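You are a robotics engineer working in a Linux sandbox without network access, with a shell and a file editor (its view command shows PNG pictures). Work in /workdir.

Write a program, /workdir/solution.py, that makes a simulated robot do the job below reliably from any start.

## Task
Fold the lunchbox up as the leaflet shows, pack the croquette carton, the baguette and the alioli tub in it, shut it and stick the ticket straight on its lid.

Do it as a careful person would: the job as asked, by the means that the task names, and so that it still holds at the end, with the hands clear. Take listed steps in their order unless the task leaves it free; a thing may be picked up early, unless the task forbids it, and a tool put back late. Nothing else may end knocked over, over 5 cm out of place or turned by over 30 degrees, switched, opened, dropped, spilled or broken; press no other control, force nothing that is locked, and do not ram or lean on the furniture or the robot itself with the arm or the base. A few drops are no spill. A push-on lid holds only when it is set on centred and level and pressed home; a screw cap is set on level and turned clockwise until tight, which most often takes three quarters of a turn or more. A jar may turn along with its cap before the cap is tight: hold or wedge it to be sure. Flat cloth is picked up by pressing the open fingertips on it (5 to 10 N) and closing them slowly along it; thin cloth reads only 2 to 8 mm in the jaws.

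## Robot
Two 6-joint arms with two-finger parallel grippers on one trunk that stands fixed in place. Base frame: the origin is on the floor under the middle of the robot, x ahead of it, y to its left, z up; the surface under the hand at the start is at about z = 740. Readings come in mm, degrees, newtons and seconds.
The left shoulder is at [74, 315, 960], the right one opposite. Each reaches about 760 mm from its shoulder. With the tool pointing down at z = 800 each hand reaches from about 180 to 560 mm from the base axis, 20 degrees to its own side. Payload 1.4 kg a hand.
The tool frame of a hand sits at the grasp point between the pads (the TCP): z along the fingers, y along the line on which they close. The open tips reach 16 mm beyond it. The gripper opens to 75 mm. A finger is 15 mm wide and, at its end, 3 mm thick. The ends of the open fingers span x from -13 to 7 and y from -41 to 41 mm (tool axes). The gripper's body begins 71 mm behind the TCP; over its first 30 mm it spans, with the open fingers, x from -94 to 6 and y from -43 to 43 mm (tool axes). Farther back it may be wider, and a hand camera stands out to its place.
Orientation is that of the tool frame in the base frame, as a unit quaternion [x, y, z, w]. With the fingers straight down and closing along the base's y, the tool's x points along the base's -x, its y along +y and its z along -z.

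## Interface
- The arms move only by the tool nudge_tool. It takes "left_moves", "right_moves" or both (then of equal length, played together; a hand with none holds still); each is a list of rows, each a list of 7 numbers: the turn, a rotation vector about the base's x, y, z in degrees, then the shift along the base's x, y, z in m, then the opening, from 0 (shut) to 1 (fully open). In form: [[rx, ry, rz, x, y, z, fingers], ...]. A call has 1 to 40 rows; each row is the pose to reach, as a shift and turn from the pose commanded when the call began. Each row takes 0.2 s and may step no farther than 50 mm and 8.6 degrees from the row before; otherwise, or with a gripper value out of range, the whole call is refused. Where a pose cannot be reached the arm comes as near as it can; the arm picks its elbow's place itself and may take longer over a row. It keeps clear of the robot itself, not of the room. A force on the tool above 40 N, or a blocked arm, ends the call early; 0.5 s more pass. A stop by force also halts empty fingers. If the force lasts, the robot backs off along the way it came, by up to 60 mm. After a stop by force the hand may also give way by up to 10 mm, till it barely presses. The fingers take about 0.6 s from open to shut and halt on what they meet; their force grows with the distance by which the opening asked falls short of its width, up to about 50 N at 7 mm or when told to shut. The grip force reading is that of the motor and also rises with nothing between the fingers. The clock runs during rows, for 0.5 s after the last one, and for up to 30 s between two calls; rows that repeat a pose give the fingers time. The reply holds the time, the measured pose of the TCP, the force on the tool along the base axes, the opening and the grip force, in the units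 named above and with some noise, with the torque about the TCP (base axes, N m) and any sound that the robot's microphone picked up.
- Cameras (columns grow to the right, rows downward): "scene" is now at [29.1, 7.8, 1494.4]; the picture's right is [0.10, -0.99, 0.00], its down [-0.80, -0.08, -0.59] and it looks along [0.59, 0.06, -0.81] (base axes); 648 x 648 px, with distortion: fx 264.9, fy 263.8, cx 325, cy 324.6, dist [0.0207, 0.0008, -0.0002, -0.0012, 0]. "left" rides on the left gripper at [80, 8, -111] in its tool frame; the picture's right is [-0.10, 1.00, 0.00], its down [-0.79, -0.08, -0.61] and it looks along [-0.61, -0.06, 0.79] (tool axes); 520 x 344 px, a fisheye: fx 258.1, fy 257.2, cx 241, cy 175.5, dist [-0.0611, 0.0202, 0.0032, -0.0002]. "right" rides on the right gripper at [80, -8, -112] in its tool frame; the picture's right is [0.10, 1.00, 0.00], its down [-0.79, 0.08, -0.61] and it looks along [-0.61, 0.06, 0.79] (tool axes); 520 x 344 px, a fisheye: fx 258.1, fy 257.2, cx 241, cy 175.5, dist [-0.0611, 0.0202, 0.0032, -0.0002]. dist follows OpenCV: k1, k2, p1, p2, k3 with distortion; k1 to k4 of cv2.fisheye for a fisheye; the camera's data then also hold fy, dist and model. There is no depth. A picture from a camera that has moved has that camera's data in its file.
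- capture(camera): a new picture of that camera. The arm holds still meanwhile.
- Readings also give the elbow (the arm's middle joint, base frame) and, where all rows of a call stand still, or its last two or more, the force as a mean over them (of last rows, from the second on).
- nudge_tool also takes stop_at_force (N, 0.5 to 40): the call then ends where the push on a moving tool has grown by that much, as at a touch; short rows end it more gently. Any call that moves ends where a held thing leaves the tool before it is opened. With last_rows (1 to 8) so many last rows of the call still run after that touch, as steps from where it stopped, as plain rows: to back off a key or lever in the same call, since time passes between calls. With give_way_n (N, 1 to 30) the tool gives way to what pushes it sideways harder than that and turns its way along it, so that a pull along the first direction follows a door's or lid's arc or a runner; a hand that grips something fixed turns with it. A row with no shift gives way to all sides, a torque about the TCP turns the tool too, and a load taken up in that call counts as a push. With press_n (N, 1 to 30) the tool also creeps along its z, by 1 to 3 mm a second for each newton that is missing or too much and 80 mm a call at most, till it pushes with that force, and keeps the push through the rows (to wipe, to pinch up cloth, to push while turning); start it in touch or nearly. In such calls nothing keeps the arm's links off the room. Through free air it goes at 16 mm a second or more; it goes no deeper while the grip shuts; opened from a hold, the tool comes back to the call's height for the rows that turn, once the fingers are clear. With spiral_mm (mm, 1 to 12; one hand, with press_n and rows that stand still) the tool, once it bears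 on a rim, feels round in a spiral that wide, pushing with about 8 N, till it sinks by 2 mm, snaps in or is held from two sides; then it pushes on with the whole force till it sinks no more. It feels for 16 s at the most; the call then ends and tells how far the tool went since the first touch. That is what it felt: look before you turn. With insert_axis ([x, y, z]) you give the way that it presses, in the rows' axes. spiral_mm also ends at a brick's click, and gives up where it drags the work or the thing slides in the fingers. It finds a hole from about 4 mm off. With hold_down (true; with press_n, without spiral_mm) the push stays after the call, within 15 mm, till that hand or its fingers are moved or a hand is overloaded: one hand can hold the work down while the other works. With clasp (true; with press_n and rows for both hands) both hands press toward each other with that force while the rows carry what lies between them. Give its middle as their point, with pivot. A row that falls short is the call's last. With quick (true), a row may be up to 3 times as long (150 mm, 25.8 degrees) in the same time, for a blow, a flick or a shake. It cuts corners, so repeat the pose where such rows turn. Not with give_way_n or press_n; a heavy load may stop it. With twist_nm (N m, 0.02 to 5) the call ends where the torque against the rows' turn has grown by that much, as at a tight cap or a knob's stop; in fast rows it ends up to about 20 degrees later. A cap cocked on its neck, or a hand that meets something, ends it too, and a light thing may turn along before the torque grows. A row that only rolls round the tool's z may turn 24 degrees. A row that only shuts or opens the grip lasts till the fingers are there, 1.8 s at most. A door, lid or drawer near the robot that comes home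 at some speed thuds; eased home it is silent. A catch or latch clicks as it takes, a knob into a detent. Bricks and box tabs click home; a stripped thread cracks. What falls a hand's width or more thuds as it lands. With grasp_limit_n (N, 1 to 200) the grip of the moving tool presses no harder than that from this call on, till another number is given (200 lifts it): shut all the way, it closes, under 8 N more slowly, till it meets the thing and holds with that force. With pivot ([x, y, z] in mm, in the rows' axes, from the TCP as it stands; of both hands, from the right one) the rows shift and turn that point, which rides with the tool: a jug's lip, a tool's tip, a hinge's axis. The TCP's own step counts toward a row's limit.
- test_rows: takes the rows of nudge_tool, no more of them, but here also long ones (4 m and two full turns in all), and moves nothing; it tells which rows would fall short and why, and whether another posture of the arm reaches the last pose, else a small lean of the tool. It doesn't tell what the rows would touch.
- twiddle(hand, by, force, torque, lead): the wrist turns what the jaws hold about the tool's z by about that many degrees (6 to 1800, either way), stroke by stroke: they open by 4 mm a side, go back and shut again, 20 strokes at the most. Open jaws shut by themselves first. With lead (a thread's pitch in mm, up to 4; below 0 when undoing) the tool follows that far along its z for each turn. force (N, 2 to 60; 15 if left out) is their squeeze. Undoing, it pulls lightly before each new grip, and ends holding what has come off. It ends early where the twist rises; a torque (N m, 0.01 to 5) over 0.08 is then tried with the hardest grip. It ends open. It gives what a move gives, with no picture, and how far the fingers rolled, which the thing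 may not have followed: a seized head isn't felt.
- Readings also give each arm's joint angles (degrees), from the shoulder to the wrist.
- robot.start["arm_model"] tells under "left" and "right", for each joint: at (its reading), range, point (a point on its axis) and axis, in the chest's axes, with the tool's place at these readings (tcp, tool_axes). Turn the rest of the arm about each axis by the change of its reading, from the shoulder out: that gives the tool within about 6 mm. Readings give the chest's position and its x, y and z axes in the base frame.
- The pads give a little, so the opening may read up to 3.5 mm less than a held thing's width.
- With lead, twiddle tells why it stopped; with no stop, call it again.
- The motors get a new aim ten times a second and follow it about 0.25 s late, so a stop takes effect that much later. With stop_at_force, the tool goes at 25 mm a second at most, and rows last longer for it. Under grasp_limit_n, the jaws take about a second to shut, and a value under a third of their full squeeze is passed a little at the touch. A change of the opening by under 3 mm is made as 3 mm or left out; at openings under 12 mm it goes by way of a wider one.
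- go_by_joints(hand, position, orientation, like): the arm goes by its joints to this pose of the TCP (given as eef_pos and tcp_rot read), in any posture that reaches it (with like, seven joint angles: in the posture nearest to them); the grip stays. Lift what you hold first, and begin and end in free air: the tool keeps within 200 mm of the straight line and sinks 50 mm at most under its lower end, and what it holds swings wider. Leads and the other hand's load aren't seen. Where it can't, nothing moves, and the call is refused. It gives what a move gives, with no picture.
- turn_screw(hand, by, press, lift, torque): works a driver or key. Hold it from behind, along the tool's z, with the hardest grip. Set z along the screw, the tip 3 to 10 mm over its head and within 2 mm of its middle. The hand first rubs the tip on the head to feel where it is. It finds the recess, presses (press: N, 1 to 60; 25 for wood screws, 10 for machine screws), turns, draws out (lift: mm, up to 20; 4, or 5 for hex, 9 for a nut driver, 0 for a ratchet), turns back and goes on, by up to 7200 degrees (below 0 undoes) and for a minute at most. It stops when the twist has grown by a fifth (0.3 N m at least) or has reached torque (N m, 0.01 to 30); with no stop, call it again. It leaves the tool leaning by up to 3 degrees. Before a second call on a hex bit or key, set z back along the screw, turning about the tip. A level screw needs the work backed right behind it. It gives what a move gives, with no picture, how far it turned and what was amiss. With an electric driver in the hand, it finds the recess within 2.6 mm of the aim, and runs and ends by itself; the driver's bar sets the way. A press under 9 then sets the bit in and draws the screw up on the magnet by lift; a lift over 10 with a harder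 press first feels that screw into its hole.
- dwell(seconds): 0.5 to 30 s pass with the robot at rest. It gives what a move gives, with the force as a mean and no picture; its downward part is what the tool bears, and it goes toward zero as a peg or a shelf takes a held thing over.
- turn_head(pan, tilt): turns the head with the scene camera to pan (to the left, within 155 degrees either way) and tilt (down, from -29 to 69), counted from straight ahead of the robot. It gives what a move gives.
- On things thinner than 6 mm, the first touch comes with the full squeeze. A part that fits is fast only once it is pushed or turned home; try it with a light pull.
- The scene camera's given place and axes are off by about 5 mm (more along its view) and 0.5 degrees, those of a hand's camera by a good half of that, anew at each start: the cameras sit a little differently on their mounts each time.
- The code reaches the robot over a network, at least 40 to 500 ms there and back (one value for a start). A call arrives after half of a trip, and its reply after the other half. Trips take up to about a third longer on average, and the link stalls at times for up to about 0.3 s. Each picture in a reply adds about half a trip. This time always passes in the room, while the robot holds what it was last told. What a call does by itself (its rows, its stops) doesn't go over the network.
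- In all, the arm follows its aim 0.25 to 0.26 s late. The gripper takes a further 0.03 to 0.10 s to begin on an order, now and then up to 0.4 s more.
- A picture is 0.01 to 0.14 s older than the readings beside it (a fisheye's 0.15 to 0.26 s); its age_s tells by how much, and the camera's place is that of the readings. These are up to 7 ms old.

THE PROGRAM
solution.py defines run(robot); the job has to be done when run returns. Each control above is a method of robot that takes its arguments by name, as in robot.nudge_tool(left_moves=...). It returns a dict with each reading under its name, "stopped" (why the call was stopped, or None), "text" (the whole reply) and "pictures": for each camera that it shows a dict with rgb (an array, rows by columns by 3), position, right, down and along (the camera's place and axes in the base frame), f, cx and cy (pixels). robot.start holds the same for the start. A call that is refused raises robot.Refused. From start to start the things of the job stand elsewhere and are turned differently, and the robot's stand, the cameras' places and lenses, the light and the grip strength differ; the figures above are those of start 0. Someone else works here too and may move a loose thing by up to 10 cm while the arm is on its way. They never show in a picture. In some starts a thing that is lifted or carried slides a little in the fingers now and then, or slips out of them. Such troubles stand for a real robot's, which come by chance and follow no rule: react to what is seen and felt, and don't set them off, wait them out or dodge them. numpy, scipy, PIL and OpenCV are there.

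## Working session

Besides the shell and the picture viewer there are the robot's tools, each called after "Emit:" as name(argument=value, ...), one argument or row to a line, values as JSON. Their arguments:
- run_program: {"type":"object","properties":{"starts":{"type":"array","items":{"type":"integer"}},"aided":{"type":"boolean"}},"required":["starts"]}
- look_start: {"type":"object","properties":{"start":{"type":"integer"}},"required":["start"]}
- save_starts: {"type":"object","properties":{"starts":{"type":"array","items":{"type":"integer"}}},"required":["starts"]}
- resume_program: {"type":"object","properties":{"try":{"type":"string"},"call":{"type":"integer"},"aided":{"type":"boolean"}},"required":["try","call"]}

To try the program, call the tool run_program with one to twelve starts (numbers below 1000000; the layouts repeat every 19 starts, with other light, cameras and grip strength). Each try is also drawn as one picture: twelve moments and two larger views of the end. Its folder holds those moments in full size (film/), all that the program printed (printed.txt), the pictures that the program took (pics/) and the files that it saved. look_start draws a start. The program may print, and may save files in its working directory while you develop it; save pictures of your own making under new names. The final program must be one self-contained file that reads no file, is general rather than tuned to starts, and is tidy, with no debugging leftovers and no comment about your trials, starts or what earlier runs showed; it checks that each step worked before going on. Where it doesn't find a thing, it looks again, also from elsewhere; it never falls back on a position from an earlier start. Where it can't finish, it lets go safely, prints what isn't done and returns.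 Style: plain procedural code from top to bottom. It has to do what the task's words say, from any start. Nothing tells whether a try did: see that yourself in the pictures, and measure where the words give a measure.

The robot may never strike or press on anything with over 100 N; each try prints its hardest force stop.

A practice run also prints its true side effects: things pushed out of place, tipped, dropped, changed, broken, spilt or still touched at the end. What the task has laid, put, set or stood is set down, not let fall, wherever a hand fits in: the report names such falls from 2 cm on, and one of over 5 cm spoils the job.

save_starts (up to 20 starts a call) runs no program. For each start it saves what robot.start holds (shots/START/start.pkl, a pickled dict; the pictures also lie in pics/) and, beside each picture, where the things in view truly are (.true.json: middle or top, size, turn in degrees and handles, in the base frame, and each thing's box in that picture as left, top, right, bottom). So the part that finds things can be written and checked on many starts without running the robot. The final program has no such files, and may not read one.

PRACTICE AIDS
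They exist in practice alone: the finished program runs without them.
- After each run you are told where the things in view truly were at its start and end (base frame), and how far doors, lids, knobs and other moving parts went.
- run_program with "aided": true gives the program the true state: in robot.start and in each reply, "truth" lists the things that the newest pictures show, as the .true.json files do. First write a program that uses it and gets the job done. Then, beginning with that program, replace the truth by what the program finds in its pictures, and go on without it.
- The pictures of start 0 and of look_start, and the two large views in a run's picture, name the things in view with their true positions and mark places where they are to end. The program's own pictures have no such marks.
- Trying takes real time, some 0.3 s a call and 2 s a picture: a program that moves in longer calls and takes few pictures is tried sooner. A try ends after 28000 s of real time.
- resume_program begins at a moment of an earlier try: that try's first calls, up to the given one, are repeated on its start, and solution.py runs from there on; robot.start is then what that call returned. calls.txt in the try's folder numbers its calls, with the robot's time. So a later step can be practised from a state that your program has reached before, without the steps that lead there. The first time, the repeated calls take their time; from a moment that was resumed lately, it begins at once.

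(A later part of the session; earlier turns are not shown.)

Emit:
run_program(
  starts=[5,0,13,16,1,2],
  aided=true,
)

```text
start 5: the program ran to its end; ended at 732 s after 551 calls; force stops 0; side effects: menu box left front ear is still touched; menu box right inner is still touched; picture: runs/072_start5/film.png
truly, at the start (base frame, mm): lunchbox middle [352.0, 15.0, 741.0], turned -94.0 degrees; croquette carton middle [649.0, 225.0, 756.0], turned -86.0 degrees; lunchbox inside top [356.0, 14.0, 743.0], turned -94.0 degrees; baguette middle [661.0, 354.0, 755.0], turned 151.0 degrees; alioli tub middle [465.0, 390.0, 762.0], turned 42.0 degrees; ticket middle [598.0, -298.0, 815.0], turned -98.0 degrees; lunchbox left inner wall middle [365.0, 218.0, 741.0], turned to 0.0 degrees (shut 90.0, open 0.0); lunchbox right front ear middle [252.0, -107.0, 741.0], turned to -0.0 degrees (shut 90.0, open 0.0); lunchbox left wall top middle [363.0, 184.0, 741.0], turned to 0.0 degrees (shut 90.0, open 0.0); lunchbox left outer wall middle [361.0, 149.0, 741.0], turned to 0.0 degrees (shut 90.0, open 0.0); lunchbox front wall middle [260.0, 21.0, 741.0], turned to 0.0 degrees (shut 90.0, open 0.0); lunchbox right outer wall middle [343.0, -120.0, 741.0], turned to 0.0 degrees (shut 90.0, open 0.0); lunchbox right wall top middle [341.0, -155.0, 741.0], turned to 0.0 degrees (shut 90.0, open 0.0); lunchbox left back ear middle [452.0, 136.0, 741.0], turned to 0.0 degrees (shut 90.0, open 0.0); lunchbox left front ear middle [269.0, 148.0, 741.0], turned to -0.0 degrees (shut 90.0, open 0.0); lunchbox right inner wall middle [339.0, -189.0, 741.0], turned to 0.0 degrees (shut 90.0, open 0.0)
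truly, at the end (base frame, mm): lunchbox middle [459.0, 22.0, 741.0], turned -83.0 degrees; croquette carton middle [649.0, 225.0, 756.0], turned -86.0 degrees; lunchbox inside top [463.0, 23.0, 743.0], turned -83.0 degrees; baguette middle [661.0, 354.0, 755.0], turned 151.0 degrees; alioli tub middle [465.0, 390.0, 762.0], turned 42.0 degrees; ticket middle [598.0, -298.0, 815.0], turned -98.0 degrees; lunchbox left front ear middle [398.0, 112.0, 780.0], turned to 96.2 degrees (shut 90.0, open 0.0); lunchbox right back ear middle [541.0, -61.0, 781.0], turned to 103.5 degrees (shut 90.0, open 0.0); lunchbox left outer wall middle [442.0, 156.0, 742.0], turned to 0.6 degrees (shut 90.0, open 0.0); lunchbox right inner wall middle [472.0, -75.0, 808.0], turned to 79.9 degrees (shut 90.0, open 0.0); lunchbox right wall top middle [476.0, -106.0, 802.0], turned to 30.2 degrees (shut 90.0, open 0.0); lunchbox left wall top middle [437.0, 191.0, 742.0], turned to 3.8 degrees (shut 90.0, open 0.0); lunchbox right outer wall middle [475.0, -93.0, 770.0], turned to 65.2 degrees (shut 90.0, open 0.0); lunchbox back wall middle [546.0, 34.0, 760.0], turned to 36.1 degrees (shut 90.0, open 0.0); lunchbox front wall middle [385.0, 13.0, 770.0], turned to 65.1 degrees (shut 90.0, open 0.0); lunchbox left back ear middle [515.0, 131.0, 782.0], turned to 89.5 degrees (shut 90.0, open 0.0)
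truly, parts that move: lunchbox left inner wall turns from 90 (shut) to 0 (open) degrees: 0 at the start, -1.6 to 0 on the way, -1.2 at the end; lunchbox right front ear turns from 90 (shut) to 0 (open) degrees: -0 at the start, -6.3 to 172 on the way, 102.3 at the end; lunchbox left wall top turns from 90 (shut) to 0 (open) degrees: 0 at the start, 0 to 3.8 on the way, 3.8 at the end; lunchbox left outer wall turns from 90 (shut) to 0 (open) degrees: 0 at the start, 0 to 0.8 on the way, 0.6 at the end; lunchbox front wall turns from 90 (shut) to 0 (open) degrees: 0 at the start, 0 to 138.7 on the way, 65.1 at the end; lunchbox right outer wall turns from 90 (shut) to 0 (open) degrees: 0 at the start, 0 to 90.5 on the way, 65.2 at the end; lunchbox right wall top turns from 90 (shut) to 0 (open) degrees: 0 at the start, 0 to 54.1 on the way, 30.2 at the end; lunchbox left back ear turns from 90 (shut) to 0 (open) degrees: 0 at the start, 0 to 172 on the way, 89.5 at the end
#105 fold the left back ear: it did not take
#159 fold the right back ear: it did not take
#298 fold the right front ear: it did not take
#446 close the right side: the right side would not close
#481 close the right side: the left hand missed the ears
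#551 close the right side: the right side would not close
END enough 12

start 0: the program ran to its end; ended at 835 s after 688 calls; force stops 0; side effects: none; picture: runs/072_start0/film.png
truly, at the start (base frame, mm): lunchbox middle [313.0, 19.0, 741.0], turned -72.0 degrees; croquette carton middle [469.0, 294.0, 756.0], turned 56.0 degrees; lunchbox inside top [317.0, 20.0, 743.0], turned -72.0 degrees; baguette middle [677.0, 387.0, 755.0], turned -51.0 degrees; alioli tub middle [497.0, 415.0, 762.0], turned 90.0 degrees; ticket middle [498.0, -266.0, 815.0], turned -70.0 degrees; lunchbox right front ear middle [266.0, -131.0, 741.0], turned to -0.0 degrees (shut 90.0, open 0.0); lunchbox front wall middle [225.0, -10.0, 741.0], turned to 0.0 degrees (shut 90.0, open 0.0); lunchbox right outer wall middle [356.0, -109.0, 741.0], turned to 0.0 degrees (shut 90.0, open 0.0); lunchbox right wall top middle [367.0, -142.0, 741.0], turned to 0.0 degrees (shut 90.0, open 0.0); lunchbox right inner wall middle [378.0, -175.0, 741.0], turned to 0.0 degrees (shut 90.0, open 0.0); lunchbox right back ear middle [440.0, -73.0, 741.0], turned to 0.0 degrees (shut 90.0, open 0.0); lunchbox back wall middle [401.0, 48.0, 741.0], turned to -0.0 degrees (shut 90.0, open 0.0); lunchbox left front ear middle [186.0, 111.0, 741.0], turned to -0.0 degrees (shut 90.0, open 0.0); lunchbox left outer wall middle [270.0, 147.0, 741.0], turned to 0.0 degrees (shut 90.0, open 0.0); lunchbox left wall top middle [259.0, 180.0, 741.0], turned to 0.0 degrees (shut 90.0, open 0.0)
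truly, at the end (base frame, mm): lunchbox middle [366.0, 49.0, 742.0], turned -91.0 degrees; croquette carton middle [379.0, 349.0, 756.0], turned 0.0 degrees; lunchbox inside top [370.0, 49.0, 743.0], turned -91.0 degrees; baguette middle [677.0, 387.0, 755.0], turned -51.0 degrees; alioli tub middle [497.0, 415.0, 762.0], turned 90.0 degrees; ticket middle [498.0, -266.0, 815.0], turned -70.0 degrees; lunchbox right front ear middle [320.0, -51.0, 779.0], turned to 88.9 degrees (shut 90.0, open 0.0); lunchbox left front ear middle [322.0, 151.0, 779.0], turned to 88.2 degrees (shut 90.0, open 0.0); lunchbox right inner wall middle [364.0, -155.0, 744.0], turned to -1.6 degrees (shut 90.0, open 0.0); lunchbox right wall top middle [365.0, -120.0, 742.0], turned to 4.4 degrees (shut 90.0, open 0.0); lunchbox left wall top middle [368.0, 219.0, 742.0], turned to 2.8 degrees (shut 90.0, open 0.0); lunchbox left inner wall middle [368.0, 254.0, 743.0], turned to -1.6 degrees (shut 90.0, open 0.0); lunchbox right outer wall middle [365.0, -86.0, 742.0], turned to 0.0 degrees (shut 90.0, open 0.0); lunchbox left outer wall middle [368.0, 184.0, 742.0], turned to 0.1 degrees (shut 90.0, open 0.0); lunchbox right back ear middle [443.0, -58.0, 778.0], turned to 76.4 degrees (shut 90.0, open 0.0); lunchbox left back ear middle [445.0, 153.0, 779.0], turned to 80.9 degrees (shut 90.0, open 0.0)
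truly, parts that move: lunchbox right front ear turns from 90 (shut) to 0 (open) degrees: -0 at the start, -5.4 to 172 on the way, 88.9 at the end; lunchbox front wall turns from 90 (shut) to 0 (open) degrees: 0 at the start, 0 to 138.1 on the way, 70.8 at the end; lunchbox right outer wall turns from 90 (shut) to 0 (open) degrees: 0 at the start, 0 to 0.7 on the way, 0 at the end; lunchbox right wall top turns from 90 (shut) to 0 (open) degrees: 0 at the start, 0 to 4.4 on the way, 4.4 at the end; lunchbox right inner wall turns from 90 (shut) to 0 (open) degrees: 0 at the start, -1.6 to 0 on the way, -1.6 at the end; lunchbox right back ear turns from 90 (shut) to 0 (open) degrees: 0 at the start, 0 to 172 on the way, 76.4 at the end; lunchbox back wall turns from 90 (shut) to 0 (open) degrees: -0 at the start, -0 to 89 on the way, 24.4 at the end; lunchbox left front ear turns from 90 (shut) to 0 (open) degrees: -0 at the start, -5.4 to 172 on the way, 88.2 at the end
#185 fold the left back ear: it did not take
#352 fold the right back ear: it did not take
#654 close the right side: a place is out of reach
#671 close the right side: a place is out of reach
#688 close the right side: a place is out of reach
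END enough 12

start 13: the program ran to its end; ended at 797 s after 564 calls; force stops 0; side effects: menu box is still touched; picture: runs/072_start13/film.png
truly, at the start (base frame, mm): lunchbox middle [439.0, -112.0, 741.0], turned -116.0 degrees; croquette carton middle [623.0, 165.0, 756.0], turned -178.0 degrees; lunchbox inside top [443.0, -114.0, 743.0], turned -116.0 degrees; baguette middle [639.0, 89.0, 755.0], turned 174.0 degrees; alioli tub middle [430.0, 330.0, 762.0], turned 98.0 degrees; ticket middle [528.0, -492.0, 815.0], turned -66.0 degrees; lunchbox left front ear middle [414.0, 43.0, 741.0], turned to -0.0 degrees (shut 90.0, open 0.0); lunchbox right front ear middle [300.0, -185.0, 741.0], turned to -0.0 degrees (shut 90.0, open 0.0); lunchbox front wall middle [356.0, -71.0, 741.0], turned to 0.0 degrees (shut 90.0, open 0.0); lunchbox right outer wall middle [379.0, -233.0, 741.0], turned to 0.0 degrees (shut 90.0, open 0.0); lunchbox right wall top middle [364.0, -264.0, 741.0], turned to 0.0 degrees (shut 90.0, open 0.0); lunchbox right inner wall middle [348.0, -295.0, 741.0], turned to 0.0 degrees (shut 90.0, open 0.0); lunchbox left outer wall middle [499.0, 9.0, 741.0], turned to 0.0 degrees (shut 90.0, open 0.0); lunchbox left wall top middle [515.0, 40.0, 741.0], turned to 0.0 degrees (shut 90.0, open 0.0); lunchbox left inner wall middle [530.0, 71.0, 741.0], turned to 0.0 degrees (shut 90.0, open 0.0); lunchbox right back ear middle [465.0, -267.0, 741.0], turned to 0.0 degrees (shut 90.0, open 0.0)
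truly, at the end (base frame, mm): lunchbox middle [362.0, -4.0, 741.0], turned -95.0 degrees; croquette carton middle [502.0, 430.0, 756.0], turned 180.0 degrees; lunchbox inside top [366.0, -4.0, 743.0], turned -95.0 degrees; baguette middle [343.0, 430.0, 755.0], turned -180.0 degrees; alioli tub middle [430.0, 330.0, 762.0], turned 98.0 degrees; ticket middle [528.0, -492.0, 815.0], turned -66.0 degrees; lunchbox right back ear middle [425.0, -109.0, 781.0], turned to 89.3 degrees (shut 90.0, open 0.0); lunchbox right outer wall middle [351.0, -138.0, 742.0], turned to 0.0 degrees (shut 90.0, open 0.0); lunchbox right front ear middle [298.0, -101.0, 782.0], turned to 84.3 degrees (shut 90.0, open 0.0); lunchbox back wall middle [450.0, -11.0, 759.0], turned to 33.3 degrees (shut 90.0, open 0.0); lunchbox left front ear middle [294.0, 130.0, 766.0], turned to -1.1 degrees (shut 90.0, open 0.0); lunchbox front wall middle [283.0, 3.0, 767.0], turned to 55.2 degrees (shut 90.0, open 0.0); lunchbox right wall top middle [348.0, -173.0, 742.0], turned to 0.9 degrees (shut 90.0, open 0.0); lunchbox left outer wall middle [373.0, 131.0, 742.0], turned to 0.1 degrees (shut 90.0, open 0.0); lunchbox left wall top middle [376.0, 166.0, 742.0], turned to -0.0 degrees (shut 90.0, open 0.0); lunchbox right inner wall middle [345.0, -207.0, 742.0], turned to -0.0 degrees (shut 90.0, open 0.0)
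truly, parts that move: lunchbox left front ear turns from 90 (shut) to 0 (open) degrees: -0 at the start, -6.9 to 0.2 on the way, -1.1 at the end; lunchbox right front ear turns from 90 (shut) to 0 (open) degrees: -0 at the start, -6.9 to 156.2 on the way, 84.3 at the end; lunchbox front wall turns from 90 (shut) to 0 (open) degrees: 0 at the start, 0 to 139 on the way, 55.2 at the end; lunchbox right outer wall turns from 90 (shut) to 0 (open) degrees: 0 at the start, 0 to 0 on the way, 0 at the end; lunchbox right wall top turns from 90 (shut) to 0 (open) degrees: 0 at the start, 0 to 1.3 on the way, 0.9 at the end; lunchbox right inner wall turns from 90 (shut) to 0 (open) degrees: 0 at the start, 0 to 0 on the way, -0 at the end; lunchbox left outer wall turns from 90 (shut) to 0 (open) degrees: 0 at the start, 0 to 0.6 on the way, 0.1 at the end; lunchbox left wall top turns from 90 (shut) to 0 (open) degrees: 0 at the start, 0 to 0 on the way, -0 at the end
#143 make room: it did not take
#428 fold the right front ear: it did not take
#457 fold the right front ear: it did not take
#506 fold the left front ear: it did not take
#535 fold the left front ear: it did not take
#564 fold the left front ear: it did not take
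END enough 9

start 16: the program ran to its end; ended at 601 s after 407 calls; force stops 1, the hardest at 40 N; side effects: menu box is still touched; menu box front is still touched; baguette was let fall 2 cm into its place; picture: runs/072_start16/film.png
truly, at the start (base frame, mm): lunchbox middle [255.0, -33.0, 741.0], turned -77.0 degrees; croquette carton middle [397.0, 320.0, 756.0], turned -55.0 degrees; lunchbox inside top [259.0, -32.0, 743.0], turned -77.0 degrees; baguette middle [432.0, 203.0, 755.0], turned -6.0 degrees; alioli tub middle [546.0, 368.0, 762.0], turned 117.0 degrees; ticket middle [374.0, -455.0, 815.0], turned -85.0 degrees; lunchbox right back ear middle [373.0, -136.0, 741.0], turned to 0.0 degrees (shut 90.0, open 0.0); lunchbox right outer wall middle [286.0, -165.0, 741.0], turned to 0.0 degrees (shut 90.0, open 0.0); lunchbox back wall middle [346.0, -12.0, 741.0], turned to -0.0 degrees (shut 90.0, open 0.0); lunchbox right wall top middle [294.0, -199.0, 741.0], turned to 0.0 degrees (shut 90.0, open 0.0); lunchbox left back ear middle [315.0, 112.0, 741.0], turned to 0.0 degrees (shut 90.0, open 0.0); lunchbox right inner wall middle [302.0, -232.0, 741.0], turned to 0.0 degrees (shut 90.0, open 0.0); lunchbox left inner wall middle [208.0, 165.0, 741.0], turned to 0.0 degrees (shut 90.0, open 0.0); lunchbox left lid wing middle [409.0, 122.0, 741.0], turned to 0.0 degrees (shut 90.0, open 0.0); lunchbox right front ear middle [195.0, -178.0, 741.0], turned to -0.0 degrees (shut 90.0, open 0.0); lunchbox right lid wing middle [462.0, -103.0, 741.0], turned to 0.0 degrees (shut 90.0, open 0.0)
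truly, at the end (base frame, mm): lunchbox middle [415.0, -9.0, 741.0], turned -89.0 degrees; croquette carton middle [397.0, 320.0, 756.0], turned -55.0 degrees; lunchbox inside top [419.0, -8.0, 743.0], turned -89.0 degrees; baguette middle [530.0, 203.0, 755.0], turned -9.0 degrees; alioli tub middle [546.0, 368.0, 762.0], turned 117.0 degrees; ticket middle [374.0, -455.0, 815.0], turned -85.0 degrees; lunchbox left front ear middle [346.0, 118.0, 771.0], turned to 0.0 degrees (shut 90.0, open 0.0); lunchbox left outer wall middle [413.0, 126.0, 742.0], turned to 0.1 degrees (shut 90.0, open 0.0); lunchbox front wall middle [348.0, -10.0, 772.0], turned to 80.2 degrees (shut 90.0, open 0.0); lunchbox left wall top middle [412.0, 161.0, 742.0], turned to -0.2 degrees (shut 90.0, open 0.0); lunchbox left back ear middle [484.0, 93.0, 781.0], turned to 89.6 degrees (shut 90.0, open 0.0); lunchbox left inner wall middle [412.0, 196.0, 742.0], turned to -0.0 degrees (shut 90.0, open 0.0); lunchbox back wall middle [503.0, -7.0, 759.0], turned to 34.5 degrees (shut 90.0, open 0.0); lunchbox right front ear middle [351.0, -137.0, 771.0], turned to 0.4 degrees (shut 90.0, open 0.0); lunchbox right wall top middle [418.0, -178.0, 742.0], turned to 0.0 degrees (shut 90.0, open 0.0); lunchbox right inner wall middle [418.0, -213.0, 742.0], turned to -0.0 degrees (shut 90.0, open 0.0)
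truly, parts that move: lunchbox right back ear turns from 90 (shut) to 0 (open) degrees: 0 at the start, 0 to 172 on the way, 91 at the end; lunchbox right outer wall turns from 90 (shut) to 0 (open) degrees: 0 at the start, 0 to 0.4 on the way, 0 at the end; lunchbox back wall turns from 90 (shut) to 0 (open) degrees: -0 at the start, -0 to 89 on the way, 34.5 at the end; lunchbox right wall top turns from 90 (shut) to 0 (open) degrees: 0 at the start, 0 to 0 on the way, 0 at the end; lunchbox left back ear turns from 90 (shut) to 0 (open) degrees: 0 at the start, 0 to 172 on the way, 89.6 at the end; lunchbox right inner wall turns from 90 (shut) to 0 (open) degrees: 0 at the start, 0 to 0 on the way, -0 at the end; lunchbox left inner wall turns from 90 (shut) to 0 (open) degrees: 0 at the start, 0 to 0 on the way, -0 at the end; lunchbox left lid wing turns from 90 (shut) to 0 (open) degrees: 0 at the start, 0 to 0.1 on the way, 0.1 at the end
#95 make room: the baguette slipped out of the fingers
#170 fold the left back ear: it did not take
#225 fold the right back ear: it did not take
#359 crease the front wall: a hand was stopped on its way
#388 crease the front wall: the right hand missed the card
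#407 crease the front wall: the fingers missed the front wall's edge
END enough 7

start 1: the program ran to its end; ended at 863 s after 529 calls; force stops 3, the hardest at 47 N; side effects: menu box left front ear is still touched; menu box left back ear is still touched; picture: runs/072_start1/film.png
truly, at the start (base frame, mm): lunchbox middle [303.0, 20.0, 741.0], turned -99.0 degrees; croquette carton middle [639.0, 238.0, 756.0], turned -94.0 degrees; lunchbox inside top [307.0, 20.0, 743.0], turned -99.0 degrees; baguette middle [487.0, 228.0, 755.0], turned -50.0 degrees; alioli tub middle [265.0, 286.0, 762.0], turned 88.0 degrees; ticket middle [371.0, -409.0, 815.0], turned -100.0 degrees; lunchbox right outer wall middle [282.0, -113.0, 741.0], turned to 0.0 degrees (shut 90.0, open 0.0); lunchbox right front ear middle [193.0, -91.0, 741.0], turned to -0.0 degrees (shut 90.0, open 0.0); lunchbox left outer wall middle [323.0, 154.0, 741.0], turned to 0.0 degrees (shut 90.0, open 0.0); lunchbox left wall top middle [329.0, 188.0, 741.0], turned to 0.0 degrees (shut 90.0, open 0.0); lunchbox front wall middle [211.0, 35.0, 741.0], turned to 0.0 degrees (shut 90.0, open 0.0); lunchbox right wall top middle [277.0, -147.0, 741.0], turned to 0.0 degrees (shut 90.0, open 0.0); lunchbox left front ear middle [232.0, 160.0, 741.0], turned to -0.0 degrees (shut 90.0, open 0.0); lunchbox left inner wall middle [334.0, 222.0, 741.0], turned to 0.0 degrees (shut 90.0, open 0.0); lunchbox right back ear middle [374.0, -119.0, 741.0], turned to 0.0 degrees (shut 90.0, open 0.0); lunchbox right inner wall middle [272.0, -181.0, 741.0], turned to 0.0 degrees (shut 90.0, open 0.0)
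truly, at the end (base frame, mm): lunchbox middle [394.0, 7.0, 742.0], turned -91.0 degrees; croquette carton middle [639.0, 238.0, 756.0], turned -94.0 degrees; lunchbox inside top [398.0, 7.0, 743.0], turned -91.0 degrees; baguette middle [500.0, 402.0, 755.0], turned 0.0 degrees; alioli tub middle [381.0, 323.0, 762.0], turned 3.0 degrees; ticket middle [371.0, -409.0, 815.0], turned -100.0 degrees; lunchbox left back ear middle [431.0, 106.0, 772.0], turned to 90.5 degrees (shut 90.0, open 0.0); lunchbox left outer wall middle [397.0, 142.0, 742.0], turned to 0.0 degrees (shut 90.0, open 0.0); lunchbox right inner wall middle [389.0, -196.0, 745.0], turned to -0.0 degrees (shut 90.0, open 0.0); lunchbox left front ear middle [351.0, 108.0, 779.0], turned to 90.3 degrees (shut 90.0, open 0.0); lunchbox left wall top middle [398.0, 177.0, 742.0], turned to 4.4 degrees (shut 90.0, open 0.0); lunchbox right wall top middle [389.0, -162.0, 742.0], turned to 5.6 degrees (shut 90.0, open 0.0); lunchbox left inner wall middle [399.0, 211.0, 744.0], turned to -1.4 degrees (shut 90.0, open 0.0); lunchbox right outer wall middle [390.0, -128.0, 742.0], turned to 0.1 degrees (shut 90.0, open 0.0); lunchbox back wall middle [456.0, 6.0, 773.0], turned to 89.1 degrees (shut 90.0, open 0.0); lunchbox left lid wing middle [460.0, 121.0, 865.0], turned to 0.0 degrees (shut 90.0, open 0.0)
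truly, parts that move: lunchbox right outer wall turns from 90 (shut) to 0 (open) degrees: 0 at the start, 0 to 0.3 on the way, 0.1 at the end; lunchbox right front ear turns from 90 (shut) to 0 (open) degrees: -0 at the start, -7.9 to 172 on the way, 87.1 at the end; lunchbox left outer wall turns from 90 (shut) to 0 (open) degrees: 0 at the start, 0 to 0.2 on the way, 0 at the end; lunchbox left wall top turns from 90 (shut) to 0 (open) degrees: 0 at the start, 0 to 4.4 on the way, 4.4 at the end; lunchbox front wall turns from 90 (shut) to 0 (open) degrees: 0 at the start, 0 to 139.6 on the way, 71.5 at the end; lunchbox right wall top turns from 90 (shut) to 0 (open) degrees: 0 at the start, 0 to 5.6 on the way, 5.6 at the end; lunchbox left front ear turns from 90 (shut) to 0 (open) degrees: -0 at the start, -7.9 to 171.9 on the way, 90.3 at the end; lunchbox left inner wall turns from 90 (shut) to 0 (open) degrees: 0 at the start, -1.6 to 0 on the way, -1.4 at the end
#218 fold the right back ear: it did not take
#445 close the right side: a hand was stopped on its way
#483 close the right side: a hand was stopped on its way
#529 close the right side: a hand was stopped on its way
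END enough 12

start 2: the program ran to its end; ended at 749 s after 550 calls; force stops 0; side effects: none; picture: runs/072_start2/film.png
truly, at the start (base frame, mm): lunchbox middle [408.0, 12.0, 741.0], turned -111.0 degrees; croquette carton middle [725.0, 191.0, 756.0], turned 180.0 degrees; lunchbox inside top [412.0, 11.0, 743.0], turned -111.0 degrees; baguette middle [525.0, 315.0, 755.0], turned -71.0 degrees; alioli tub middle [739.0, 339.0, 762.0], turned -168.0 degrees; ticket middle [731.0, -395.0, 815.0], turned -125.0 degrees; lunchbox right front ear middle [277.0, -74.0, 741.0], turned to -0.0 degrees (shut 90.0, open 0.0); lunchbox right outer wall middle [360.0, -114.0, 741.0], turned to 0.0 degrees (shut 90.0, open 0.0); lunchbox right wall top middle [348.0, -147.0, 741.0], turned to 0.0 degrees (shut 90.0, open 0.0); lunchbox front wall middle [322.0, 45.0, 741.0], turned to 0.0 degrees (shut 90.0, open 0.0); lunchbox right inner wall middle [336.0, -179.0, 741.0], turned to 0.0 degrees (shut 90.0, open 0.0); lunchbox right back ear middle [449.0, -140.0, 741.0], turned to 0.0 degrees (shut 90.0, open 0.0); lunchbox back wall middle [495.0, -21.0, 741.0], turned to -0.0 degrees (shut 90.0, open 0.0); lunchbox left front ear middle [368.0, 164.0, 741.0], turned to -0.0 degrees (shut 90.0, open 0.0); lunchbox left outer wall middle [456.0, 138.0, 741.0], turned to 0.0 degrees (shut 90.0, open 0.0); lunchbox right lid wing middle [540.0, -162.0, 741.0], turned to 0.0 degrees (shut 90.0, open 0.0)
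truly, at the end (base frame, mm): lunchbox middle [366.0, -3.0, 742.0], turned -88.0 degrees; croquette carton middle [725.0, 191.0, 756.0], turned 180.0 degrees; lunchbox inside top [370.0, -2.0, 743.0], turned -88.0 degrees; baguette middle [499.0, 322.0, 755.0], turned 0.0 degrees; alioli tub middle [739.0, 339.0, 762.0], turned -168.0 degrees; ticket middle [731.0, -395.0, 815.0], turned -125.0 degrees; lunchbox right front ear middle [325.0, -105.0, 779.0], turned to 88.1 degrees (shut 90.0, open 0.0); lunchbox left front ear middle [318.0, 97.0, 779.0], turned to 87.9 degrees (shut 90.0, open 0.0); lunchbox left wall top middle [360.0, 167.0, 743.0], turned to -0.7 degrees (shut 90.0, open 0.0); lunchbox right wall top middle [373.0, -172.0, 742.0], turned to 2.5 degrees (shut 90.0, open 0.0); lunchbox left inner wall middle [359.0, 201.0, 742.0], turned to -0.8 degrees (shut 90.0, open 0.0); lunchbox right inner wall middle [374.0, -207.0, 743.0], turned to -1.6 degrees (shut 90.0, open 0.0); lunchbox right outer wall middle [372.0, -138.0, 742.0], turned to 0.0 degrees (shut 90.0, open 0.0); lunchbox left outer wall middle [361.0, 132.0, 742.0], turned to 0.8 degrees (shut 90.0, open 0.0); lunchbox left back ear middle [440.0, 106.0, 779.0], turned to 78.7 degrees (shut 90.0, open 0.0); lunchbox right back ear middle [448.0, -103.0, 779.0], turned to 81.9 degrees (shut 90.0, open 0.0)
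truly, parts that move: lunchbox right front ear turns from 90 (shut) to 0 (open) degrees: -0 at the start, -6.5 to 172 on the way, 88.1 at the end; lunchbox right outer wall turns from 90 (shut) to 0 (open) degrees: 0 at the start, 0 to 0.6 on the way, 0 at the end; lunchbox right wall top turns from 90 (shut) to 0 (open) degrees: 0 at the start, 0 to 2.5 on the way, 2.5 at the end; lunchbox front wall turns from 90 (shut) to 0 (open) degrees: 0 at the start, 0 to 138.8 on the way, 71.1 at the end; lunchbox right inner wall turns from 90 (shut) to 0 (open) degrees: 0 at the start, -1.6 to 0 on the way, -1.6 at the end; lunchbox right back ear turns from 90 (shut) to 0 (open) degrees: 0 at the start, 0 to 172 on the way, 81.9 at the end; lunchbox back wall turns from 90 (shut) to 0 (open) degrees: -0 at the start, -0 to 89.5 on the way, 25.1 at the end; lunchbox left front ear turns from 90 (shut) to 0 (open) degrees: -0 at the start, -6.5 to 172 on the way, 87.9 at the end
#174 fold the left back ear: it did not take
#243 fold the right back ear: it did not take
#445 fold the left front ear: it did not take
#516 close the right side: a place is out of reach
#533 close the right side: a place is out of reach
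#550 close the right side: a place is out of reach
END enough 12
```

```bash
cd /workdir && ls && wc -l src/*.py && ls runs | tail -12
```

```text
boxm.py
build.py
cal5.py
core.py
data
dbg.py
dev.py
dry.py
e1.py
e2.py
lib0.py
lid.py
mk.py
model.py
pack.py
pics
runs
shots
solution.py
src
start0
steps.py
ticket.py
tmp
  397 src/a_motion.py
  113 src/b_model.py
  203 src/c_sight.py
  386 src/d_tray.py
  190 src/e_pack.py
  160 src/f_lid.py
   57 src/g_ticket.py
   68 src/h_run.py
 1574 total
069_start0
069_start1
069_start5
069_start6
070_start10
071_start10
072_start0
072_start1
072_start13
072_start16
072_start2
072_start5
```

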